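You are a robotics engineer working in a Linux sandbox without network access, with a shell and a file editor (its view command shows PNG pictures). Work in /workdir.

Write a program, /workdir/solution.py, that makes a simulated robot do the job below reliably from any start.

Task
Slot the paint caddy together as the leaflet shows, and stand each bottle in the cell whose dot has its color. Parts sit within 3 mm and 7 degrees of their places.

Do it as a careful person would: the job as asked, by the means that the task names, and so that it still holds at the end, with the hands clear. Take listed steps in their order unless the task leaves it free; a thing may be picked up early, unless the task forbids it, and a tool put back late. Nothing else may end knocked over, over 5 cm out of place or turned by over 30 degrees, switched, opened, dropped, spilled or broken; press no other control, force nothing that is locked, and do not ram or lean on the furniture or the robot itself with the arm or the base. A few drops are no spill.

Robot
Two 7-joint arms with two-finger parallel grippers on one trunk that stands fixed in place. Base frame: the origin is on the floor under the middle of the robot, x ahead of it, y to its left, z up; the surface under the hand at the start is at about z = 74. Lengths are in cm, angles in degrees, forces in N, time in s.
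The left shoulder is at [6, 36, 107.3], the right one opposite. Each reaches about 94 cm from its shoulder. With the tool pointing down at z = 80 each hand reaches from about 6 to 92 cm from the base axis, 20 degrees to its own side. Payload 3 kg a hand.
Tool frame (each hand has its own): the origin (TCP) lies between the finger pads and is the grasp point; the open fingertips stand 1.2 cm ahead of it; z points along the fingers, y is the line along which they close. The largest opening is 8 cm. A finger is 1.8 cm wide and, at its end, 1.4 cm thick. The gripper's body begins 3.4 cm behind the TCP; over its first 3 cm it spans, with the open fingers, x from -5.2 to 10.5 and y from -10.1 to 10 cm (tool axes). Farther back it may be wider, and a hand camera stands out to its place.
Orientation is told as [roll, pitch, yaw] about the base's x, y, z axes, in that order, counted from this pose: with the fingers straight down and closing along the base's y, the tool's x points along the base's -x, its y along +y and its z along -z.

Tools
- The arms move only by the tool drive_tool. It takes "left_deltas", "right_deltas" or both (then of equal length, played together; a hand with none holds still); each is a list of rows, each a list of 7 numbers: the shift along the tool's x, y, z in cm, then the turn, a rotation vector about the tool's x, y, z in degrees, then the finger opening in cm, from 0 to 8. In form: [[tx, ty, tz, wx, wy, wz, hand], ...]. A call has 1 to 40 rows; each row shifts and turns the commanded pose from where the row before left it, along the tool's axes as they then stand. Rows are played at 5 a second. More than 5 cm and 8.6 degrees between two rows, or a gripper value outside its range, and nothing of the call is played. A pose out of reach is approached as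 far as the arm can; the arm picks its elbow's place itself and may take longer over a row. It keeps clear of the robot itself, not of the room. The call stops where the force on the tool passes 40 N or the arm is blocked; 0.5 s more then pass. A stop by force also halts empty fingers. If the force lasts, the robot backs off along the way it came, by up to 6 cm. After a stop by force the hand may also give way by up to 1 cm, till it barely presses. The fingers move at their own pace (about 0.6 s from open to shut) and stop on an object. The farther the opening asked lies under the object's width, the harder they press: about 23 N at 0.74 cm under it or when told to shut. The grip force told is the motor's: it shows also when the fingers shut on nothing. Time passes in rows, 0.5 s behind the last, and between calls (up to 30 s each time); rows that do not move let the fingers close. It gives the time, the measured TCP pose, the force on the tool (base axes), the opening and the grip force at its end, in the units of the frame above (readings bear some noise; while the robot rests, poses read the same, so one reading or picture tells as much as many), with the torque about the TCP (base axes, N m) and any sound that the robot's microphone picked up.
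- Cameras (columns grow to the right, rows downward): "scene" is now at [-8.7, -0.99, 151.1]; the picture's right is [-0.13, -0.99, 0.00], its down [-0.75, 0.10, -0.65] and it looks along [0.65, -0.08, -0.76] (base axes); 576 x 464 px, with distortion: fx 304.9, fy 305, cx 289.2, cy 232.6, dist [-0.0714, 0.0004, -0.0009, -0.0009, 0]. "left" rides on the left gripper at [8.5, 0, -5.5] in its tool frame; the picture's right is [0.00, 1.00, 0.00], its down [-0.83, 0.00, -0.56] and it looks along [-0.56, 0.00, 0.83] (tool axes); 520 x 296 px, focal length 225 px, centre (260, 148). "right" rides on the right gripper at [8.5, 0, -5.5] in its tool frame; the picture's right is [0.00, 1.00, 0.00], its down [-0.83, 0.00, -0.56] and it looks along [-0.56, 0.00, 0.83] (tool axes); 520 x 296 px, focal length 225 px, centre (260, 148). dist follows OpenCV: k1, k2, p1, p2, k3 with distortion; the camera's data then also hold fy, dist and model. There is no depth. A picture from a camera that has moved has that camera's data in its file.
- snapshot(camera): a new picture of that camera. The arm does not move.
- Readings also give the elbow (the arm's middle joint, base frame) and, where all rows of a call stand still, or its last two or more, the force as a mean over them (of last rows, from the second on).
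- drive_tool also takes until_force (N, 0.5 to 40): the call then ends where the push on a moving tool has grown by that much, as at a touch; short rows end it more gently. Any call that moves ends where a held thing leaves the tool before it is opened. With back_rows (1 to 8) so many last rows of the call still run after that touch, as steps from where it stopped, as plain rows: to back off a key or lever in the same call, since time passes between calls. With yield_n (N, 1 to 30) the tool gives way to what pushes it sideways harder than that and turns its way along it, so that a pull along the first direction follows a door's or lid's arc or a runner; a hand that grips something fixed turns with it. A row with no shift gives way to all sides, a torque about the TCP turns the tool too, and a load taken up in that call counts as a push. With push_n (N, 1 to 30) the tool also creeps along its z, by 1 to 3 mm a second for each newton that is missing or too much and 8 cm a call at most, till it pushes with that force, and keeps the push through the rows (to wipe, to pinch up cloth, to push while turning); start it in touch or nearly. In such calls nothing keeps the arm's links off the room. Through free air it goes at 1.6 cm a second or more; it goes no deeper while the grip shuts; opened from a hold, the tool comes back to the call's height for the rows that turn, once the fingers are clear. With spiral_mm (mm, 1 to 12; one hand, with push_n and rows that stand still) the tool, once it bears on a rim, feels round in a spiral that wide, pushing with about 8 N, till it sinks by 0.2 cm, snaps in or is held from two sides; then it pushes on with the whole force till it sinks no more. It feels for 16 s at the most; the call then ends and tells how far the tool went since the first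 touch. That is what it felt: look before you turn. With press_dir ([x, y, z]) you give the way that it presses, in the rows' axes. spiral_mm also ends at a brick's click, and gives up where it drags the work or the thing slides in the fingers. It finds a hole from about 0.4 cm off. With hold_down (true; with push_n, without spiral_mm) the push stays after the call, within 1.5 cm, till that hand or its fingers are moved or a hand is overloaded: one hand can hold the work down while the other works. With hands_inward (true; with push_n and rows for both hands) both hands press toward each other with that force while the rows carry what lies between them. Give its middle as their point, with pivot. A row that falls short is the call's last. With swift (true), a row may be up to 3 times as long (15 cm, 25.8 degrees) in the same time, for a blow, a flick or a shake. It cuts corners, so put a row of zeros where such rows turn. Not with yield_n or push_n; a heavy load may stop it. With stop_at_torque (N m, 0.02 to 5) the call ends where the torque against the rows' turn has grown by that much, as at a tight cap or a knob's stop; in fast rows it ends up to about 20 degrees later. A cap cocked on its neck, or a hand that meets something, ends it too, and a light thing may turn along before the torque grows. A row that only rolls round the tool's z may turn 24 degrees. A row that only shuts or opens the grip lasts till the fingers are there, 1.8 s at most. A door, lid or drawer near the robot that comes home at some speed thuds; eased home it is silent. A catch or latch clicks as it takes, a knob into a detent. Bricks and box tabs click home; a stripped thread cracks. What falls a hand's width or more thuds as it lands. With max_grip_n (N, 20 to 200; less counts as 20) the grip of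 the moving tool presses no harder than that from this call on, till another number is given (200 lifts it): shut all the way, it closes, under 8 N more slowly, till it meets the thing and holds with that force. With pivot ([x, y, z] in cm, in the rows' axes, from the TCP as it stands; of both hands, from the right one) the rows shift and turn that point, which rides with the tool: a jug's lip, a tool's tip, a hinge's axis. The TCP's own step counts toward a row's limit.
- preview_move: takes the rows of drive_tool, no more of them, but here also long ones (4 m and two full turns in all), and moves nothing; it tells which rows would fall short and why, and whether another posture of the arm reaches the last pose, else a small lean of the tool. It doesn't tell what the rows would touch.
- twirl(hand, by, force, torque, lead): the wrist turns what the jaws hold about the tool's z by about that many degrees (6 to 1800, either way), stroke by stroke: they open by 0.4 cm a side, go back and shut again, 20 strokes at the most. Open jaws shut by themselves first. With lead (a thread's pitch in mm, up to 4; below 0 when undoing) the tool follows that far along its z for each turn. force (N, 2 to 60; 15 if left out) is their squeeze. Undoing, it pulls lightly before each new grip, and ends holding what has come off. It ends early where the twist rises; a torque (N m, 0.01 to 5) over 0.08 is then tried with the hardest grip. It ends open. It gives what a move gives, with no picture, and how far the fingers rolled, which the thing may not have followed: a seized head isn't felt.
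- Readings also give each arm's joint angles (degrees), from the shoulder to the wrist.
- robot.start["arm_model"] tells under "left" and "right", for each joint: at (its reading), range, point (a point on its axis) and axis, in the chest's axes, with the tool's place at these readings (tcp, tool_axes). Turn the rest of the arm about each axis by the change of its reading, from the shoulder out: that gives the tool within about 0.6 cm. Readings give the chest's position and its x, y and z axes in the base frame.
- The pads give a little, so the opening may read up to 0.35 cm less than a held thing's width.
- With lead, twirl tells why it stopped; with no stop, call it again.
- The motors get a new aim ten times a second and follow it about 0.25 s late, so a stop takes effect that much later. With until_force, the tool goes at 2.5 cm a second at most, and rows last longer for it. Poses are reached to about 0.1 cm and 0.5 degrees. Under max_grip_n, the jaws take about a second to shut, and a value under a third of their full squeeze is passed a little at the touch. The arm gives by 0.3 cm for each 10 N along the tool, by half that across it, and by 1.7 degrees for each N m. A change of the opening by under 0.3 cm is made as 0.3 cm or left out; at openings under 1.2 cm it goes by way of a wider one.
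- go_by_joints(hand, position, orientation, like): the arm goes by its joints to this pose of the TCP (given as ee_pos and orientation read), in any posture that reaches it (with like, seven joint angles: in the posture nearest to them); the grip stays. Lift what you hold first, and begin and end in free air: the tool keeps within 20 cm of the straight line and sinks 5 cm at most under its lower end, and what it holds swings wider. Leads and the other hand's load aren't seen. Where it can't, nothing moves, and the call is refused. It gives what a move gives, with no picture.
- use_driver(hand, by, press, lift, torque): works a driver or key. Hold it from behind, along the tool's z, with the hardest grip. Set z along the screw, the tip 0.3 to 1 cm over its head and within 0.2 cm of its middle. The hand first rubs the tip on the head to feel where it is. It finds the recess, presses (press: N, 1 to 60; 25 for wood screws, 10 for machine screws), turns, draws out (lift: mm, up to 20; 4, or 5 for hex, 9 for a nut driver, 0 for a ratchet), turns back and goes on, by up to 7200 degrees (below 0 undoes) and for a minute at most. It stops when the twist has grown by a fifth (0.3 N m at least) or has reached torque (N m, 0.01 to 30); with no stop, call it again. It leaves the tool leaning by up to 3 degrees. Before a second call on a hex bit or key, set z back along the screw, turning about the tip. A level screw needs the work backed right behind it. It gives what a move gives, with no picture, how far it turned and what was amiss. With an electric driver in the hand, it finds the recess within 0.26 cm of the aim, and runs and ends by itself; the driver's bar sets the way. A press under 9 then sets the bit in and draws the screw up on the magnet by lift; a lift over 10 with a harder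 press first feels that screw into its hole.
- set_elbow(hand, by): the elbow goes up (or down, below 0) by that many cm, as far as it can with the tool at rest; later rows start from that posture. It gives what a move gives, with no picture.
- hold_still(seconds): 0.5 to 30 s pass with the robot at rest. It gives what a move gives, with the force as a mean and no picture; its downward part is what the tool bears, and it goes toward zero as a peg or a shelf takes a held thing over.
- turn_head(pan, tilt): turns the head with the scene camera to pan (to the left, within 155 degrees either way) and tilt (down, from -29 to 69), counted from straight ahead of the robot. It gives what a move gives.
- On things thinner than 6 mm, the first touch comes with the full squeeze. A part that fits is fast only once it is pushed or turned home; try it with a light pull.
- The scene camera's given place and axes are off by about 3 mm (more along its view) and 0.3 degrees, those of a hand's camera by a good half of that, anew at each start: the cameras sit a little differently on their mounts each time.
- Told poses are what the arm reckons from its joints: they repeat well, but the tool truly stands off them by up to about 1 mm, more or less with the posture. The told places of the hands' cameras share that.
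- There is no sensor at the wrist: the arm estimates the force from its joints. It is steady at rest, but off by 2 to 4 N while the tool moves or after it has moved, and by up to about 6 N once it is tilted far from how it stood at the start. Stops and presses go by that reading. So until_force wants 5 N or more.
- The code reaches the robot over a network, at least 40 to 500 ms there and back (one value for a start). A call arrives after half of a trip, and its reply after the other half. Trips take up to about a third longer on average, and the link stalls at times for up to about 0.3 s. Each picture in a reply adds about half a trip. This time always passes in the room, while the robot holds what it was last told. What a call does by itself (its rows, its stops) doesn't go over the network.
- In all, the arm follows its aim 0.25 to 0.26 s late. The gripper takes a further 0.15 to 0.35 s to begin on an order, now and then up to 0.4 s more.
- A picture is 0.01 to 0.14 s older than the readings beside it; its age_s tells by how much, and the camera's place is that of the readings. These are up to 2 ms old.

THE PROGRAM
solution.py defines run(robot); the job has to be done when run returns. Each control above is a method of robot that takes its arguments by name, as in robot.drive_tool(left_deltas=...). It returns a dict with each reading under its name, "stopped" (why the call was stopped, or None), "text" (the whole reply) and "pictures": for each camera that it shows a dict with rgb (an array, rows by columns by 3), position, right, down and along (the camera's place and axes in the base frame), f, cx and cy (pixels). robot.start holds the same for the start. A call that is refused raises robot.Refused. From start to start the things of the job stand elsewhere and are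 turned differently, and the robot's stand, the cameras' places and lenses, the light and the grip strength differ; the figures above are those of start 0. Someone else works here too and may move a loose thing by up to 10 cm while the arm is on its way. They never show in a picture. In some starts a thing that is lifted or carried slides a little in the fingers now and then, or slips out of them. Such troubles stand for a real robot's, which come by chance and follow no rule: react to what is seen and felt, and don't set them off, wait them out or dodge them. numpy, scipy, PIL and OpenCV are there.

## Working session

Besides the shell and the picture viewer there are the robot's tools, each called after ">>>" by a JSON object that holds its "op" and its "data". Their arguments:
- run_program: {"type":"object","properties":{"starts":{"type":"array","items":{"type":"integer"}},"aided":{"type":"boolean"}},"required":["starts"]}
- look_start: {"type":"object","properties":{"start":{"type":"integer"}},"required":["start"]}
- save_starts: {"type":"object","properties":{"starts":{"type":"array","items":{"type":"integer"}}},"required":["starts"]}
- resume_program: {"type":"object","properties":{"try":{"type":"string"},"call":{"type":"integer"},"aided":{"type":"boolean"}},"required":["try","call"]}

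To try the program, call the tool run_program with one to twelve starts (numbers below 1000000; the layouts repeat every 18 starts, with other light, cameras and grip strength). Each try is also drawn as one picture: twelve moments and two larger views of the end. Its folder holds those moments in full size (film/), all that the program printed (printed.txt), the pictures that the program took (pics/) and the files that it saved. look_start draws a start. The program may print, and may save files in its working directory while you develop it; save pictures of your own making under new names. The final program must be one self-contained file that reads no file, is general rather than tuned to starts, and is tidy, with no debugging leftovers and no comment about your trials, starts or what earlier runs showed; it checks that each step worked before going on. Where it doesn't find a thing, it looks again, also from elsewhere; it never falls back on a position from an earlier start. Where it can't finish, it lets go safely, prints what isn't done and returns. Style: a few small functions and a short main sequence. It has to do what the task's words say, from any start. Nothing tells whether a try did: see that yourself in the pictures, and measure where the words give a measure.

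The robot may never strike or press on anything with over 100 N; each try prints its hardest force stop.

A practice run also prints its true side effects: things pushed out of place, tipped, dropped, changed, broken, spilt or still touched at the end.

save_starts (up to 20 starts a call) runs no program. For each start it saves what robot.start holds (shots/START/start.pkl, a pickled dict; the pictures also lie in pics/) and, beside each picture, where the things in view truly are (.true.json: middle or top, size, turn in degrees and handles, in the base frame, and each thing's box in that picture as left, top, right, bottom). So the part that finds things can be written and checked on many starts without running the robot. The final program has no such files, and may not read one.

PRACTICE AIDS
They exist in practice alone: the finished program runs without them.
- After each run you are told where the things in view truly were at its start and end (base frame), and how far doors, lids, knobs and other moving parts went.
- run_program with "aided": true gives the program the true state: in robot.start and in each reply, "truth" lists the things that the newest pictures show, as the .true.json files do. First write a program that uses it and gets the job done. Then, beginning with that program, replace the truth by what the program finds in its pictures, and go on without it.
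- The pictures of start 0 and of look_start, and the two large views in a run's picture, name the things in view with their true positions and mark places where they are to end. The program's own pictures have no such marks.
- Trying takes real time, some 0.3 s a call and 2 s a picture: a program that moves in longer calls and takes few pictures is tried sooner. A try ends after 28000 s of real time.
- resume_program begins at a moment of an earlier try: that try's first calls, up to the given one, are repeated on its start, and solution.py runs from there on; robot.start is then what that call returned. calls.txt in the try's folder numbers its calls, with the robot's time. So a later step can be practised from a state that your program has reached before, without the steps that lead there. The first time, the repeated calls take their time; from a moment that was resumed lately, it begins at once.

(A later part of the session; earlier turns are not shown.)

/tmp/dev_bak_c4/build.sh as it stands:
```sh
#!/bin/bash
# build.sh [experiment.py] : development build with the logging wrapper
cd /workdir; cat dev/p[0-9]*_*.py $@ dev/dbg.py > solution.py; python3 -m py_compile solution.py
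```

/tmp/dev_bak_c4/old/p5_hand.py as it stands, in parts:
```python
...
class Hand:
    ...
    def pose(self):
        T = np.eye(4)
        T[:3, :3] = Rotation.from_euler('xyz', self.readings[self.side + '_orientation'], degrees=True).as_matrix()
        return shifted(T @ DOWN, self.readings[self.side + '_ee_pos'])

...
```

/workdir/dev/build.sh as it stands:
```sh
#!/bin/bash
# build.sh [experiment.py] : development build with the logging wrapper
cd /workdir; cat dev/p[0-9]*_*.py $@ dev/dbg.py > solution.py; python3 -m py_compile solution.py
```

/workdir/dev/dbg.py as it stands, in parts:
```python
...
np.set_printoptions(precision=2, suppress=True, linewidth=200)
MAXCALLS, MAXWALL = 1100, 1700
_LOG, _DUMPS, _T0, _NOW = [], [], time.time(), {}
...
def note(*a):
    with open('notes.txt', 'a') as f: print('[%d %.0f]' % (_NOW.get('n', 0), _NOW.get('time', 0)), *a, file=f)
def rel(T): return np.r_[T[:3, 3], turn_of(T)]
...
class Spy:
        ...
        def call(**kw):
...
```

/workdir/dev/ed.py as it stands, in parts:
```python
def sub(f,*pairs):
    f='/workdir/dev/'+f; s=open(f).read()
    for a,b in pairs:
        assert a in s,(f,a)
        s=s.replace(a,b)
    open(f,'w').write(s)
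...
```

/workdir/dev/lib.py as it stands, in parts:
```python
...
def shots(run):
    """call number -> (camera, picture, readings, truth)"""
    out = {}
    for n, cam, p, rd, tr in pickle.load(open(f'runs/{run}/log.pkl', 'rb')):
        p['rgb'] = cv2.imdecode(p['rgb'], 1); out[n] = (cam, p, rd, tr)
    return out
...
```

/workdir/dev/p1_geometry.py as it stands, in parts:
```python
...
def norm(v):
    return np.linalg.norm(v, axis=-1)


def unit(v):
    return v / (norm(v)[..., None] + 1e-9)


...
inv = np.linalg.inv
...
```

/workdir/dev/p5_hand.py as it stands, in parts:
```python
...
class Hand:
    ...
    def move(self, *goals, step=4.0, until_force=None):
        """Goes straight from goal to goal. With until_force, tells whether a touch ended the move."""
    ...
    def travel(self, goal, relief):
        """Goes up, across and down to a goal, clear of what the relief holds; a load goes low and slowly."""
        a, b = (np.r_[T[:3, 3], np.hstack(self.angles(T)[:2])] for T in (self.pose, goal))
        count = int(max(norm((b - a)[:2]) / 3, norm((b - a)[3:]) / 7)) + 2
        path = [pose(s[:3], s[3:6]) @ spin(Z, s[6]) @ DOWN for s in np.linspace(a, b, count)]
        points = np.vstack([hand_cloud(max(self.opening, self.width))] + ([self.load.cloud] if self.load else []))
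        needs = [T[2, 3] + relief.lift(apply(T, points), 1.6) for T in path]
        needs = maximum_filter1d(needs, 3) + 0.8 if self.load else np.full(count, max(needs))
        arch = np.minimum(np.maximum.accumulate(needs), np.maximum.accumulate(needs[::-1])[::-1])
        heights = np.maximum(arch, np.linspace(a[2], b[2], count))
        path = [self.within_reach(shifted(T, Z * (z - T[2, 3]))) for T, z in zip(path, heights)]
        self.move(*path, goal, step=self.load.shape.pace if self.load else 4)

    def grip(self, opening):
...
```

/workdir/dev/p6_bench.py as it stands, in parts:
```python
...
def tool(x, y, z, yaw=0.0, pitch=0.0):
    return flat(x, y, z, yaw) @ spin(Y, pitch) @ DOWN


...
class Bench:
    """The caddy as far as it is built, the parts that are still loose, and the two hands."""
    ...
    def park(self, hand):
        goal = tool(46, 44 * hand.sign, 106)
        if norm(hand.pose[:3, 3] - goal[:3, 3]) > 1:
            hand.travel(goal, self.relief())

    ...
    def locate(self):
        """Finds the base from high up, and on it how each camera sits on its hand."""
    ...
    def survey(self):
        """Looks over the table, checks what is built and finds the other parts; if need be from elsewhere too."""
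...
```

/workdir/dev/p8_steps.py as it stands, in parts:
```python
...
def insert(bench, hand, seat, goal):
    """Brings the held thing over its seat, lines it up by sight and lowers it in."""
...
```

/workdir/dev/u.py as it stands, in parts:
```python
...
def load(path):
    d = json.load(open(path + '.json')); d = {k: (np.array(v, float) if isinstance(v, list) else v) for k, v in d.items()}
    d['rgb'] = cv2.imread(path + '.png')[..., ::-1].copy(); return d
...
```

```bash
cd /workdir
grep -n -E "FORCED|TROUBLE|found|CLEAR|DRAG|FALLEN|down|PASS|seats" runs/016_start61/notes.txt | cut -c1-190 | head -40
```

```text
7:[39 88] seats 
18:[50 142]   down 0 True left -0.04
23:[63 168]   down 0 True left 0.06
57:[127 300] FORCED DROP 2 [68.52, 12.78, 83.53]
58:[127 302] TROUBLE the divider slipped out of the fingers
61:[153 354] seats 0.56 0.62 0.61
63:[153 354]   found divider 0.63 [-7.54 22.17  3.  ] [-0.  0.  1.] [-0. -1.  0.] err [ 0.03 -0.04  0.07] tilt 0
66:[153 354] TAKE divider FALLEN [-7.53 22.25  2.84] left cost 3.0 grip [ 0.  0.  5.  0. -0.  0.] 0.6 pick [-0. -0.  0. -0.] put [-0. -0.  0. -0.] 74.9
70:[167 395]   down 0 True left 0.04
73:[190 441] seats 0.58 0.64 0.61
113:[256 561] FORCED DROP 0.9296919333289575 [74.4, 12.08, 97.15]
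114:[256 569] TROUBLE the side slipped out of the fingers
117:[282 622] seats 0.55 0.60 0.61 0.61 0.59 ![-0.  0. -0.  6.  0.  0.]0.49
119:[282 622]   found side 0.49 [ 4.04 15.61  2.3 ] [-0.22 -0.05  0.97] [-0.79 -0.58 -0.21] err [0.2  0.1  0.17] tilt 20
122:[282 622] TAKE divider FALLEN [ 0.08 10.7   2.  ] left cost 10.2 grip [  0.   0.   5.   0. -12.   0.] 0.6 pick [  6. -12.   0.  -1.] put [ -0. -12.   0.  -0.] 74.9
126:[296 669]   down 0 True left 1.98
127:[299 673]   down 0.12 True left 2.03
128:[302 677]   down -0.12 True left 2.00
129:[305 681]   down 0.24 True left 1.96
130:[308 685]   down -0.24 True left 1.97
131:[311 690]   down 0.36 True left 1.97
132:[314 694]   down -0.36 True left 1.96
133:[317 698]   down 0 True left 1.96
136:[342 747] seats 0.59 0.64 0.59 0.62 ![ 0.  0.  0.  6.  0. -0.]0.52
139:[342 747]   found side 0.67 [ 2.94 14.53  0.5 ] [-0.79 -0.62 -0.02] [-0.02 -0.01  1.  ] err [ 0.   -0.08  0.07] tilt 90
144:[364 825] seats 0.62 0.66 0.59 0.59
148:[364 825] TAKE divider FALLEN [-0.01  6.3   2.01] left cost 10.9 grip [  0.   0.   5.   0. -12.   0.] 0.6 pick [  9. -12.   0.  -1.] put [ -0. -12.   0.  -0.] 74.9
152:[378 883]   down 0 True left 2.68
153:[381 887]   down 0.12 True left 2.68
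154:[384 891]   down -0.12 True left 2.68
155:[387 895]   down 0.24 True left 2.67
156:[390 899]   down -0.24 True left 2.66
157:[393 902]   down 0.36 True left 2.67
158:[396 906]   down -0.36 True left 2.65
159:[399 910]   down 0 True left 2.65
163:[424 960] seats 0.62 0.65 0.54 0.55
166:[424 960]   found side 0.54 [-1.8  43.26  1.17] [-0.  0.  1.] [-0.01  1.   -0.  ] err [ 0.07 -0.04  0.04] tilt 0
168:[424 960]   found bottle 0.80 [-18.05  10.39   3.66] [-0. -0.  1.] [0. 1. 0.] err [ 0.01 -0.11 -0.07] tilt 0
169:[424 960]   found bottle 0.78 [-13.52 -17.85   3.6 ] [-0.  0.  1.] [ 0.  1. -0.] 
170:[424 960]   found bottle 0.78 [-10.43 -31.83   3.6 ] [-0.  0.  1.] [-0.  1. -0.] err [ 0.04 -0.04 -0.13] tilt 0
```

```bash
cd /workdir && grep -n -E "FORCED|TROUBLE|found|CLEAR|DRAG|FALLEN|down|PASS|seats|push" runs/016_start68/notes.txt | cut -c1-170 | head -48
```

```text
7:[39 83] seats 
17:[50 127]   down 0 True left 0.06
21:[61 152] TROUBLE the divider slipped out of the fingers
24:[87 200] seats 
30:[109 257] seats 
41:[125 318]   push [0 0 0] True left 1.42 [-1.3, -0.5, 0.6]
46:[131 323]   push [0 0 0] True left 1.38 [-1.9, -1.1, 1.2]
51:[137 329]   push [0.12 0.   0.  ] True left 1.42 [-1.0, -1.3, 0.7]
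56:[143 334]   push [-0.12  0.    0.  ] True left 1.40 [-0.7, -1.4, 0.4]
61:[149 339]   push [0.   0.07 0.  ] True left 1.39 [-0.3, -1.4, 0.3]
66:[155 345]   push [ 0.   -0.07  0.  ] True left 1.41 [-0.9, -0.6, -0.1]
69:[157 346] TROUBLE the divider does not go into its place
71:[166 373]   down 0 True left 0.02
74:[191 420] seats 
80:[213 476] seats 
91:[227 528]   push [0 0 0] True left 1.38 [-1.2, 0.1, 2.0]
96:[233 533]   push [0 0 0] True left 1.39 [-0.6, -0.3, 1.1]
101:[239 539]   push [0.12 0.   0.  ] True left 1.42 [-0.2, 0.1, 0.8]
106:[245 544]   push [-0.12  0.    0.  ] True left 1.40 [1.2, -0.5, 1.6]
111:[251 550]   push [0.   0.07 0.  ] True left 1.39 [-0.3, 0.1, -0.1]
116:[257 555]   push [ 0.   -0.07  0.  ] True left 1.40 [-0.5, -0.7, 0.3]
119:[259 556] TROUBLE the divider does not go into its place
121:[266 573]   down 0 True left -0.00
124:[291 620] seats 
130:[313 676] seats 
137:[322 717] FORCED DROP 11 [53.0, 15.04, 83.65]
138:[322 722] TROUBLE the divider slipped out of the fingers
141:[348 768] seats 
143:[348 768]   found divider 0.70 [  0.43 -10.5    0.55] [-0.   -1.   -0.01] [ 0.   -0.01  1.  ] err [-0.02  0.04 -0.01] tilt 90
144:[348 768]   found divider 0.64 [-5.65  9.49  3.04] [0.   0.01 1.  ] [-0.01 -1.    0.01] err [-0.11  0.03 -0.02] tilt 0
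147:[348 768] TAKE divider FALLEN [  0.64 -10.45   0.35] right cost 5.1 grip [ -2.   1.   3. -90.  -0.   0.] 5.6 pick [ 1.  0. -0. -0.] put [ 39. -22.   0. 138.] 84.7
150:[360 819]   PASS [   5.    0.    5.  -19.    0. -179.] [ 59.   8.  85.  30.  53. 135.] [-39.  22.   0. -30.] seen [-0.   -0.09  0.    0.15  0.03 -1.76] 0.67 err [0.02
152:[371 851]   down 0 True left 0.08
155:[394 895] seats 
157:[394 895] TAKE divider FALLEN [-5.42  9.53  2.84] left cost 3.7 grip [  0.   0.   5.   0. -12.   0.] 0.6 pick [ -0. -12.   0.  -0.] put [ -0. -12.   0.  -0.] 74.9
161:[408 925]   down 0 True left -0.02
164:[431 969] seats 
173:[447 1010]   push [0 0 0] True left -0.03 [0.9, -1.9, 2.1]
179:[459 1039] TROUBLE the divider slipped out of the fingers
182:[485 1089] seats 0.67
184:[485 1089]   found divider 0.62 [-4.44  6.61  3.16] [0.   0.02 1.  ] [-0.98 -0.2   0.01] err [0.01 0.05 0.1 ] tilt 0
187:[485 1089] TAKE divider FALLEN [-4.26  6.75  2.93] left cost 3.4 grip [ 2.  0.  5.  0. -0.  0.] 0.6 pick [ -1.   0.   0. -79.] put [ 0. -0.  0.  0.] 74.9
191:[499 1132]   down 0 True left 0.04
194:[522 1177] seats 0.67
203:[538 1220]   push [0 0 0] True left 0.01 [-0.5, -1.8, 1.5]
213:[555 1249]   push [0 0 0] False left -0.30 [-1.8, -0.5, 4.5]
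223:[572 1276]   push [0 0 0] False left -0.30 [-1.2, -1.9, 5.2]
233:[589 1304]   push [0 0 0] True left -0.00 [-0.5, -1.6, -0.2]
```

```bash
cd /workdir && sed -n 21,34p runs/016_start68/notes.txt | cut -c1-170; sed -n 139,146p runs/016_start68/notes.txt | cut -c1-170; cat dev/t_stray.py dev/t_s3.py dev/t_pic.py; sed -n 117,122p runs/016_start61/notes.txt | cut -c1-200
```

```text
[61 152] TROUBLE the divider slipped out of the fingers
[87 200]   caddy [-0.02 -0.02 -0.07 -0.08  0.09  0.01] 0.77 n 5767
[87 200] loose h0.69 d0.59 d0.57 d0.56 d0.52 d0.53 s0.73 s0.71 b0.80 b0.83 b0.77 b0.77 b0.76 b0.76 b0.73 b0.71 b0.56 b0.50
[87 200] seats 
[87 200] accept divider 0.34 0.29 0.25
[87 200] accept divider 0.68 0.24 0.21
[87 200] paints [(5, -15, -13), (1, -16, -4), (4, 4, -19), (8, -8, -34), (6, -10, -19), (9, 3, -27), (0, 13, -21), (7, 3, -36), (2, 14, -28), (3, -4, -24)] [0.1  0.14 0.1
[109 257]   caddy [ 0.   -0.   -0.07 -0.08  0.12  0.05] 0.77 n 10611
[109 257] loose h0.70 d0.58 d0.55 d0.56 d0.53 d0.53 s0.73 s0.70 b0.80 b0.84 b0.77 b0.80 b0.79 b0.76 b0.77 b0.72 b0.58 b0.50
[109 257] seats 
[109 257] accept divider 0.18 0.17 0.17
[109 257] accept divider 0.34 0.34 0.31
[109 257] paints [(5, -15, -13), (1, -16, -4), (4, 4, -19), (8, -8, -34), (6, -10, -19), (9, 3, -27), (0, 13, -21), (7, 3, -36), (2, 14, -28), (3, -4, -24)] [0.07 0.13 0.
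[109 257] TAKE divider  [-7.82 18.56  1.45] left cost 3.5 grip [ 0.  0.  5.  0. -0.  0.] 0.6 pick [-0.  0.  0.  0.] put [  -0.    0.    0. -180.] 75.4
[348 768]   caddy [ 0.    0.02 -0.06  0.03  0.15 -0.05] 0.71 n 5788
[348 768] loose h0.69 d0.61 d0.59 d0.56 d0.56 s0.71 s0.74 b0.78 b0.83 b0.78 b0.74 b0.77 b0.77 b0.72 b0.68 b0.56 b0.48
[348 768] seats 
[348 768] accept divider 0.22 0.20 0.19
[348 768]   found divider 0.70 [  0.43 -10.5    0.55] [-0.   -1.   -0.01] [ 0.   -0.01  1.  ] err [-0.02  0.04 -0.01] tilt 90
[348 768]   found divider 0.64 [-5.65  9.49  3.04] [0.   0.01 1.  ] [-0.01 -1.    0.01] err [-0.11  0.03 -0.02] tilt 0
[348 768] accept divider *0.70 *0.64 0.35 0.27 0.19
[348 768] paints [(5, -15, -13), (1, -16, -4), (4, 4, -19), (8, -8, -34), (6, -10, -19), (9, 3, -27), (0, 13, -21), (7, 3, -36), (2, 14, -28), (3, -4, -24)] [0.09 0.12 0.
import sys; sys.path.insert(0,'dev')
from lib import *
S=shots('013_start23')
M={'right':pose((0.08,0.16,-0.11),(-0.13,0.11,0)),'left':pose((-0.03,-0.07,-0.13),(0.14,-0.16,-0.11))}
views=[View(S[n][1],M[S[n][0]],8) for n in (224,226,228,230,233,235,237,239,241)]
old=[View(S[n][1],M[S[n][0]],8) for n in (20,22,24,26,29,31,33,35,37)]
print([rel(inv(a.pose)@b.pose).round(2) for a,b in zip(old,views)][:3])
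B=flat(59.46,0.08,FLOOR,-0.33)
known=[Thing(BASE,B)]+[Thing(DIVIDER,B@flat(0,y,-GROOVE)) for y in SLOTS]
known+=find(HANDLE,1,views,known); known+=find(BOTTLE,9,views,known)
known+=[Thing(Rack(DIVIDER),flat(59.46+x,y,MAT)) for x in (-7.7,7.3) for y in (18.5,23,27.5)]+[Thing(Rack(SIDE),flat(59.96,y,MAT)) for y in (32,36.5)]
t=time.time(); sk=[Sketch(v,known,o) for v,o in zip(views,old)]; print('sketch',time.time()-t,[len(s.rays) for s in sk])
mont([np.clip(s.view.rgb*0.6+norm(s.image)[...,None]*(0,200,0),0,255).astype(np.uint8) for s in sk[:6]],3)
t=time.time(); L=lines_in(sk,lambda p:(np.abs(p[:,0]-B[0,3]-3)<23)&(np.abs(p[:,1]-B[1,3]+3)<52)); print('lines',time.time()-t,len(L))
for shape in (SIDE,BOTTLE,DIVIDER,HANDLE):
    t=time.time(); R=strays(shape,sk,L,known); print(shape.name,time.time()-t,np.array(strays.rough))
    for s,th in R[:6]: print('  %.2f'%s,th.middle-B[:3,3],th.pose[:3,2],th.pose[:3,1])
print([(t['name'],t['centre'],t['tilt']) for t in S[228][3] if 'side' in t['name']])
import sys; sys.path.insert(0,'dev')
from lib import *
for run,k in (('014_start36',1),('014_start41',3)):
    b,V,E=replay(run,k); t=time.time()
    b.recheck(V); b.search(V,E); print('%.1fs'%(time.time()-t))
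    for th in b.loose:
        if th.fallen:
            for f in (plan_righting,plan_drag):
                t=time.time()
                try:
                    P=f(b,th)
                    if f is plan_drag: print('drag',P.hand.side,'%.1f'%P.cost,(P.goal-P.start)[:3,3],np.hstack(P.hand.angles(P.start)[:2]).round())
                    else:
                        for w in P: print('  ',w.hand.side,'%.1f'%w.cost,rel(w.grip.pose).round(1),w.grip.width,w.grip.sink,'from',np.hstack(w.hand.angles(w.start@w.grip.pose)[:2]).round())
                except NoWay as e: print('  ',e)
                print(th.shape.name,th.middle,'%.1fs'%(time.time()-t))
import sys; sys.path.insert(0,'dev')
from lib import *
# t_pic.py scale cols run:call ...
ims=[]; labs=[]; C={}
for a in sys.argv[3:]:
    r,n=a.split(':'); 
    if r not in C: C[r]=shots(r)
    n=min(C[r],key=lambda k:abs(k-int(n))); im=C[r][n][1]['rgb'].astype(float)
    ims.append(np.clip(im*(120/max(im.mean(),60)),0,255).astype(np.uint8)); labs.append(f'{r}:{n}')
mont(ims,int(sys.argv[2]),sc=float(sys.argv[1]),labels=labs)
[282 622] seats 0.55 0.60 0.61 0.61 0.59 ![-0.  0. -0.  6.  0.  0.]0.49
[282 622] accept side 0.28 0.26 0.22
[282 622]   found side 0.49 [ 4.04 15.61  2.3 ] [-0.22 -0.05  0.97] [-0.79 -0.58 -0.21] err [0.2  0.1  0.17] tilt 20
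[282 622] accept side *0.49 0.43 0.42 0.40
[282 622] paints [(1, 6, -18), (5, -16, 4), (6, -5, -24), (8, -9, -38), (4, -12, -24), (9, 13, -21), (2, -16, -17), (7, 2, -47), (0, 8, -32), (3, -2, -32)] [0.09 0.06 0.09 0.1  0.14 0.17 0.16 0.12 0.0
[282 622] TAKE divider FALLEN [ 0.08 10.7   2.  ] left cost 10.2 grip [  0.   0.   5.   0. -12.   0.] 0.6 pick [  6. -12.   0.  -1.] put [ -0. -12.   0.  -0.] 74.9
```

```bash
cd /workdir && grep -n -B3 -A0 "not where" runs/016_start67/notes.txt | cut -c1-200; grep -c "not where" runs/015_*/notes.txt | grep -v ":0"; grep -h TROUBLE runs/015_*/notes.txt | cut -d']' -f2 | sort | uniq -c; grep -n -A12 "FORCED" runs/016_start67/notes.txt | tail -14 | cut -c1-180
```

```text
164-[392 853] paints [(4, 4, -19), (1, 5, -33), (6, -8, -24), (8, -12, -35), (2, -15, -29), (7, 10, -39), (3, -3, -24), (9, 23, -32), (0, -2, 0)] [0.12 0.08 0.04 0.13 0.11 0.12 0.04 0.09 0.13]
165-[392 853] TAKE bottle  [-2.14 -0.06  4.85] left cost 4.1 grip [ 0.  0.  9.  0. 12.  0.] 2.5 pick [  -0.  -12.    0. -180.] put [-0. 13.  0.  0.] 76.3
166-[395 870]   seen [0. 0. 0. 0. 0. 0.] 0.00 err [-0.01  0.04 -0.09] tilt 0
167:[395 870] TROUBLE the bottle is not where it was
--
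171-[421 920] paints [(4, 4, -19), (1, 5, -33), (6, -8, -24), (8, -12, -35), (2, -15, -29), (7, 10, -39), (3, -3, -24), (9, 23, -32), (0, -2, 0)] [0.12 0.07 0.04 0.14 0.11 0.12 0.03 0.09 0.12]
172-[421 920] TAKE bottle  [-2.16 -0.04  4.83] right cost 6.7 grip [ 0.  0.  9.  0. 12.  0.] 2.5 pick [ -0. -12.   0. 180.] put [-0. 13.  0.  0.] 76.3
173-[423 931]   seen [-0.  0.  0. -0. -0.  0.] 0.00 err [-0.03  0.06 -0.09] tilt 0
174:[423 931] TROUBLE the bottle is not where it was
      1  TROUBLE no bottle can be found
      5  TROUBLE no bottle can be reached
      1  TROUBLE the bottle slipped out of the fingers
      2  TROUBLE the divider does not go into its place
      8  TROUBLE the fingers did not close on the bottle
     13  TROUBLE the right hand did not get where it should
--
157:[366 796] FORCED DROP 15 [57.38, 7.47, 102.87]
158-[366 800] TROUBLE the bottle slipped out of the fingers
159-[392 853]   caddy [-0.11 -0.    0.06 -0.16  0.6  -0.  ] 0.65 n 12151
160-[392 853] loose b0.72 b0.74 b0.70 b0.73 b0.70 b0.66 b0.48 b0.75
161-[392 853] seats 0.58 0.55 0.52 0.40 0.58 0.57 0.66 0.69 0.60 0.85
162-[392 853]   found bottle 0.75 [-2.01  0.22  4.72] [ 0. -0.  1.] [0. 1. 0.] err [-0.01  0.04 -0.09] tilt 0
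163-[392 853] accept bottle *0.75 0.26 0.26 0.23
164-[392 853] paints [(4, 4, -19), (1, 5, -33), (6, -8, -24), (8, -12, -35), (2, -15, -29), (7, 10, -39), (3, -3, -24), (9, 23, -32), (0, -2, 0)] [0.12 0.08 0.04 0.13 0.11 0.12 0.0
165-[392 853] TAKE bottle  [-2.14 -0.06  4.85] left cost 4.1 grip [ 0.  0.  9.  0. 12.  0.] 2.5 pick [  -0.  -12.    0. -180.] put [-0. 13.  0.  0.] 76.3
166-[395 870]   seen [0. 0. 0. 0. 0. 0.] 0.00 err [-0.01  0.04 -0.09] tilt 0
167-[395 870] TROUBLE the bottle is not where it was
168-[421 920]   caddy [-0.01 -0.    0.08 -0.25  0.51  0.02] 0.66 n 11633
169-[421 920] loose b0.69 b0.73 b0.69 b0.72 b0.67 b0.61 b0.45 b0.67 b0.71
```

```bash
cd /workdir && cat dev/ed.py && python3 - <<'E'
import sys; sys.path.insert(0,'dev')
from ed import *
sub('p5_hand.py',
("""        self.move(*path, goal, step=self.load.shape.pace if self.load else 4)
""", """        for leg in np.array_split(path + [goal], int(norm((b - a)[3:]) / 50) + 1):
            self.raise_elbow()
            self.move(*leg, step=self.load.shape.pace if self.load else 4)

    def raise_elbow(self):
        \"\"\"Brings the elbow back up if it has swung aside, toward the wall or the other arm.\"\"\"
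        aside = unit(np.cross(Z, self.pose[:3, 3] - 21 * self.pose[:3, 2] - self.shoulder))
        if abs((self.reply[self.side + '_elbow'] - self.shoulder) @ aside) > 5:
            before = self.measured, self.reply[self.side + '_elbow']  # DEV
            self.reply = self.robot.set_elbow(hand=self.side, by=30)
            if ELBOW: note('  elbow', self.side, before[1], self.reply[self.side + '_elbow'], '%.1f' % ((self.reply[self.side + '_elbow'] - self.shoulder) @ aside), rel(inv(before[0]) @ self.measured))  # DEV
"""))
sub('p6_bench.py',
("goal = tool(46, 44 * hand.sign, 106)", "goal = tool(46, self.home[1] + 44 * hand.sign, 106)"),
)
E
sed -i 's/^MAXCALLS, MAXWALL = 1100, 1700/MAXCALLS, MAXWALL, ELBOW = 1400, 1900, True/' dev/dbg.py
cat > dev/e9.py <<'E'


def run(robot):
    bench = Bench(robot)
    bench.locate()
    bench.survey()
    h = bench.hands[1]
    bench.call(h, tool(55, -38, 95, 60, 40))
    bench.call(h, tool(55, -20, 95, -120, 20))
    bench.call(h, tool(65, -10, 95, 150, 0))
    bench.park(h)
E
bash dev/build.sh dev/e9.py
```

```text
def sub(f,*pairs):
    f='/workdir/dev/'+f; s=open(f).read()
    for a,b in pairs:
        assert a in s,(f,a)
        s=s.replace(a,b)
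    open(f,'w').write(s)
def cut(f,a,b,new):
    """replace from the start of a up to the start of b (or the end)"""
    f='/workdir/dev/'+f; s=open(f).read(); i=s.index(a); j=s.index(b,i) if b else len(s)
    open(f,'w').write(s[:i]+new+s[j:])
```

>>> {"op": "run_program", "data": {"starts": [70], "aided": true}}

```text
start 70: the program ran to its end; ended at 152 s after 69 calls; force stops 0; side effects: none; picture: runs/017_start70/film.png
truly, at the start (base frame, cm): short caddy divider middle [46.7, 13.5, 77.7], turned 0.0 degrees; short caddy divider middle [61.7, 13.5, 77.7], turned 0.0 degrees; short caddy divider middle [46.7, 18.0, 77.7], turned 0.0 degrees; short caddy divider middle [61.7, 18.0, 77.7], turned 0.0 degrees; short caddy divider middle [46.7, 22.5, 77.7], turned 0.0 degrees; short caddy divider middle [61.7, 22.5, 77.7], turned 0.0 degrees; long caddy side middle [54.9, 27.0, 77.3], turned 0.0 degrees; long caddy side middle [54.9, 31.5, 77.3], turned 0.0 degrees; caddy handle panel middle [67.4, -8.0, 82.2], turned -90.0 degrees; sealed red acrylic bottle middle [39.4, -31.5, 79.9], turned 99.0 degrees; sealed orange acrylic bottle middle [43.7, -23.1, 79.9], turned -27.0 degrees; sealed yellow acrylic bottle middle [55.5, -40.5, 79.9], turned 180.0 degrees; sealed green acrylic bottle middle [47.1, -42.3, 79.9], turned 40.0 degrees; sealed teal acrylic bottle middle [64.9, -35.7, 79.9], turned 1.0 degrees; sealed blue acrylic bottle middle [65.4, -27.0, 79.9], turned -67.0 degrees; sealed purple acrylic bottle middle [40.0, -7.4, 79.9], turned -43.0 degrees
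truly, at the end (base frame, cm): short caddy divider middle [46.7, 13.5, 77.7], turned 0.0 degrees; short caddy divider middle [61.7, 13.5, 77.7], turned 0.0 degrees; short caddy divider middle [46.7, 18.0, 77.7], turned 0.0 degrees; short caddy divider middle [61.7, 18.0, 77.7], turned 0.0 degrees; short caddy divider middle [46.7, 22.5, 77.7], turned 0.0 degrees; short caddy divider middle [61.7, 22.5, 77.7], turned 0.0 degrees; long caddy side middle [54.9, 27.0, 77.3], turned 0.0 degrees; long caddy side middle [54.9, 31.5, 77.3], turned 0.0 degrees; caddy handle panel middle [67.4, -8.0, 82.2], turned -90.0 degrees; sealed red acrylic bottle middle [39.4, -31.5, 79.9], turned 99.0 degrees; sealed orange acrylic bottle middle [43.7, -23.1, 79.9], turned -27.0 degrees; sealed yellow acrylic bottle middle [55.5, -40.5, 79.9], turned 180.0 degrees; sealed green acrylic bottle middle [47.1, -42.3, 79.9], turned 40.0 degrees; sealed teal acrylic bottle middle [64.9, -35.7, 79.9], turned 1.0 degrees; sealed blue acrylic bottle middle [65.4, -27.0, 79.9], turned -67.0 degrees; sealed purple acrylic bottle middle [40.0, -7.4, 79.9], turned -43.0 degrees
```

```bash
cd /workdir && grep -E "elbow|Error|wall" runs/017_start70/notes.txt | cut -c1-170; grep set_e runs/017_start70/moves.txt | cut -c1-250 | head -4; awk '{print $1,$2}' runs/017_start70/moves.txt | tail -12 | tr '\n' ';'
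```

```text
[24 46]   elbow left [20.99, 28.8, 135.39] [18.3, 26.08, 135.91] 1.5 [-0.01 -0.01 -0.01  0.   -0.    0.  ]
[61 135]   elbow right [21.31, -61.21, 121.3] [18.12, -48.61, 134.9] -14.9 [-0.02  0.01 -0.01  0.07 -0.    0.09]
[63 139]   elbow right [23.31, -41.99, 134.28] [21.53, -37.18, 135.99] -6.1 [-0.02  0.03  0.    0.   -0.    0.  ]
[65 143]   elbow right [27.2, -33.7, 131.99] [26.11, -31.19, 132.59] -3.7 [-0.02 -0.02  0.01 -0.   -0.1  -0.1 ]
[69 152] wall 73 cpu 24
24 46.2 set_e l [48.07, -5.06, 96.01] [0.2, 0.0, -80.0] F [1.8, -2.5, -0.2] w 7.99 0.0 E [ 18  26 136] {'hand': 'left', 'by': 30} left hand out of reach, approached as far as the arm can: row 1
61 135.4 set_e r [54.95, -20.15, 95.01] [0.1, 19.8, -120.1] F [1.0, -1.5, -1.1] w 7.99 0.0 E [ 18 -49 135] {'hand': 'right', 'by': 30} right hand out of reach, approached as far as the arm can: row 1
63 139.3 set_e r [60.01, -15.15, 95.04] [-7.1, 6.9, -165.4] F [0.8, -1.7, -2.0] w 7.99 0.1 E [ 22 -37 136] {'hand': 'right', 'by': 30} right hand out of reach, approached as far as the arm can: row 1
65 143.2 set_e r [64.97, -10.12, 95.02] [0.1, -0.1, 150.1] F [0.9, 0.9, -2.1] w 7.99 0.0 E [ 26 -31 133] {'hand': 'right', 'by': 30} right hand out of reach, approached as far as the arm can: row 1
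58 126.5;59 128.9;60 133.7;61 135.4;62 138.1;63 139.3;64 141.9;65 143.2;66 145.4;67 147.6;68 149.8;69 152.1;
```

```bash
cd /workdir && cut -c1-125 runs/017_start70/moves.txt | awk '{$9=$10=$11=$12=$13=$14=$15=""; print}' | sed -n '1,60p' | cut -c1-100
```

```text
1 2.2 drive l [46.03, 24.0, 111.98] [0.0,        7.99 0.1 E [ 0 37 139]
2 4.8 drive r [45.96, -23.97, 111.97] [0.0,        7.99 0.1 E [ 0 -36 139]
5 9.9 drive l [45.99, 38.97, 106.0] [0.0,        7.99 0.0 E [ 0 38 139]
6 12.2 drive r [47.11, -13.49, 103.14] [0.2,        7.99 0.0 E [ 7 -33 140]
7 14.2 drive r [48.04, -5.09, 96.06] [0.0,        7.99 0.1 E [ 15 -31 138]
9 17.0 drive r [48.05, -5.09, 96.06] [0.0,        7.99 0.1 E [ 15 -31 138]
10 19.4 drive r [48.05, -5.08, 96.06] [0.2,        7.99 0.1 E [ 15 -31 138]
11 21.9 drive r [48.04, -5.09, 96.0] [-0.2,        7.99 0.1 E [ 15 -31 138]
13 24.5 drive r [48.06, -5.14, 95.99] [0.2,        7.99 0.1 E [ 15 -31 138]
14 26.9 drive r [48.03, -5.15, 96.0] [0.1,        7.99 0.1 E [ 15 -31 138]
16 31.6 drive r [45.93, -49.06, 106.15] [-0.2,        7.99 0.2 E [ 2 -36 140]
17 34.4 drive l [47.18, 15.47, 100.7] [-0.1,        7.99 0.1 E [ 8 34 140]
18 37.1 drive l [48.23, -5.03, 96.0] [0.0,        7.99 0.0 E [ 19 27 136]
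20 39.7 drive l [48.17, -5.05, 96.07] [0.0,        7.99 0.1 E [ 20 27 136]
21 42.1 drive l [48.09, -5.02, 96.04] [0.2,        7.99 0.0 E [ 20 28 136]
22 44.5 drive l [48.08, -5.05, 96.0] [0.2,        7.99 0.0 E [ 21 29 135]
24 46.2 set_e l [48.07, -5.06, 96.01] [0.2,        7.99 0.0 E [ 18 26 136] {'hand': 'left', 'by':
25 48.8 drive l [48.05, -5.05, 96.04] [-0.1,        7.99 0.0 E [ 18 26 136]
26 51.2 drive l [48.08, -5.03, 96.03] [-0.1,        7.99 0.1 E [ 18 25 136]
28 53.3 drive l [50.01, -3.05, 99.99] [0.0,        7.99 0.0 E [ 15 28 137]
30 55.9 drive l [52.33, 9.03, 99.99] [-2.9,        7.99 0.1 E [ 14 31 139]
31 58.1 drive l [54.21, 18.95, 99.95] [0.1,        7.99 0.1 E [ 13 34 139]
33 60.8 drive l [52.0, 20.58, 99.96] [-0.1,        7.99 0.1 E [ 11 35 140]
34 63.0 drive l [50.15, 21.93, 99.96] [-0.2,        7.99 0.2 E [ 9 37 140]
36 65.6 drive l [52.1, 24.49, 99.99] [-0.3,        7.99 0.1 E [ 11 36 140]
37 68.0 drive l [54.08, 26.94, 99.98] [-0.2,        7.99 0.1 E [ 12 36 139]
39 70.6 drive l [50.11, 33.02, 102.99] [-0.1,        7.99 0.1 E [ 6 40 140]
40 73.1 drive l [46.09, 38.94, 105.97] [-0.2,        7.99 0.1 E [ 0 41 139]
41 77.5 drive r [42.03, -5.04, 104.1] [-0.2,        7.99 0.0 E [ 9 -32 140]
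43 80.3 drive r [49.56, -7.23, 101.9] [3.5,        7.99 0.0 E [ 13 -31 139]
44 82.7 drive r [55.99, -9.07, 100.09] [-0.2,        7.99 0.2 E [ 18 -32 137]
46 85.5 drive r [48.56, -18.85, 102.27] [3.4,        7.99 0.0 E [ 8 -33 140]
47 88.0 drive r [42.11, -27.1, 104.12] [-0.4,        7.99 0.0 E [ 0 -32 139]
49 90.8 drive r [58.05, -29.1, 104.01] [0.2,        7.99 0.0 E [ 13 -35 139]
51 93.6 drive r [58.03, -47.11, 104.15] [-0.1,        7.99 0.1 E [ 14 -38 139]
53 96.2 drive r [44.02, -47.0, 104.08] [-0.2,        7.99 0.0 E [ 4 -34 140]
55 119.0 drive r [49.99, -42.13, 99.17] [-8.1,        7.99 0.0 E [ 12 -36 139]
56 121.2 drive r [55.01, -38.14, 95.07] [-0.1,        7.99 0.1 E [ 22 -36 136]
57 123.9 drive r [54.97, -33.6, 95.02] [18.2,        7.99 0.0 E [ 19 -36 137]
58 126.5 drive r [55.02, -28.46, 95.07] [8.1,        7.99 0.1 E [ 16 -35 138]
59 128.9 drive r [55.01, -23.97, 95.05] [-4.3,        7.99 0.1 E [ 15 -34 139]
60 133.7 drive r [54.95, -20.13, 95.01] [0.2,        7.99 0.0 E [ 21 -61 121]
61 135.4 set_e r [54.95, -20.15, 95.01] [0.1,        7.99 0.0 E [ 18 -49 135] {'hand': 'right',
62 138.1 drive r [60.02, -15.12, 95.05] [-7.1,        7.99 0.1 E [ 23 -42 134]
63 139.3 set_e r [60.01, -15.15, 95.04] [-7.1,        7.99 0.1 E [ 22 -37 136] {'hand': 'right',
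64 141.9 drive r [64.98, -10.15, 95.03] [0.1,        7.99 0.1 E [ 27 -34 132]
65 143.2 set_e r [64.97, -10.12, 95.02] [0.1,        7.99 0.0 E [ 26 -31 133] {'hand': 'right', 'b
66 145.4 drive r [60.68, -19.01, 97.53] [-0.1,        7.99 0.2 E [ 20 -33 137]
67 147.6 drive r [55.47, -29.64, 100.56] [-0.2,        7.99 0.1 E [ 12 -35 139]
68 149.8 drive r [50.3, -40.29, 103.57] [-0.2,        7.99 0.1 E [ 6 -35 140]
69 152.1 drive r [46.0, -49.14, 106.1] [-0.1,        7.99 0.0 E [ 3 -35 140]
```

```bash
cd /workdir && python3 - <<'E'
import sys; sys.path.insert(0,'dev')
from lib import *
for run,side,lo,hi,st in (('016_start70','left',0,140,3),('016_start62','right',250,520,5)):
    S=shots(run); print(run)
    for n in [n for n in S if lo<=n<=hi and S[n][0]==side][::st]:
        r=S[n][2]; print(n,np.round(r[side+'_ee_pos']),np.round(r[side+'_orientation']),np.round(r[side+'_joint angles']),np.round(r[side+'_elbow']))
E
```

```text
016_start70
3 [ 46.  24. 112.] [ 0.  0. -0.] [ 12. -25.   4. 137.   2.  68.  15.] [  0.  37. 139.]
18 [48. -5. 96.] [-0. -0. -0.] [ 18.  16.  27. 117.  -9.  49.  51.] [ 20.  28. 136.]
24 [ 50.  22. 100.] [ 0. -0.  0.] [  9.  -9.   8. 140.   2.  48.  16.] [  9.  34. 140.]
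90 [44. 13. 80.] [   0.    0. -180.] [  32.   17.   -1.  147.    1.   16. -150.] [ 21.  27. 135.]
101 [52. -7. 86.] [   0.   -0. -180.] [  41.   30.    2.  110.   -1.   41. -136.] [ 23.  21. 131.]
116 [ 50.  -3. 100.] [  0. -10.   0.] [ 85.  11. -44. 121.   1.  43.  42.] [ 13.  25. 137.]
122 [ 54.  27. 100.] [ -0.   0. -80.] [ 96. -32. -81. 133. -38.  60. -42.] [ 16.  51. 135.]
016_start62
251 [ 47. -27. 104.] [ 0. 10. -0.] [-108.   26.  123.  136.  -19.   70.   28.] [ 10. -47. 138.]
261 [ 71.  -6. 101.] [  0. -12.  90.] [-16.  42.  51.  85. -23.  62. -55.] [ 32. -37. 127.]
288 [ 47. -27. 104.] [ 0. 10.  0.] [-55. -30.  61. 135.  27.  74. -11.] [  5. -22. 137.]
300 [72. -8. 89.] [ -0. -12.  90.] [-18.  54.  51.  88. -35.  53. -52.] [ 35. -39. 122.]
317 [ 63. -24.  84.] [ 0. 12. 90.] [-30.  39.  47. 114. -51.  54. -42.] [ 30. -43. 128.]
335 [63. -9. 93.] [-0.  0.  0.] [-16.  31.  46. 108. -28.  53.  42.] [ 28. -36. 131.]
367 [ 61.  -9. 100.] [ 0.  0. 90.] [-117.  -20.  140.  108.   15.   58.  -74.] [ 18. -24. 135.]
377 [ 70. -27.  90.] [ 0. -0. 90.] [-135.  -37.  137.  103.   31.   53. -101.] [ 27. -23. 129.]
396 [ 74. -33.  84.] [-0. 12. 60.] [-137.  -57.  130.   87.   35.   62.  -74.] [ 32. -21. 120.]
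415 [56.  4. 93.] [ -0.   0. 150.] [-104.  -32.  138.  105.   26.   53. -128.] [ 17. -16. 131.]
432 [62. -1. 91.] [-0.  0.  0.] [-96. -52. 116.  98.  52.  65.   3.] [ 16. -10. 124.]
453 [ 43. -49.  83.] [  0.   0. -89.] [-112.  -42.  104.  150.   71.   43.   22.] [ 22. -18. 129.]
474 [ 57. -35.  85.] [ -0. -50.  90.] [-145.  -37.  128.  123.   77.   84. -153.] [ 29. -28. 129.]
495 [ 49. -52.  83.] [ -0.  -0. -92.] [-116.  -69.  101.  137.   83.   67.   22.] [ 27. -13. 117.]
```

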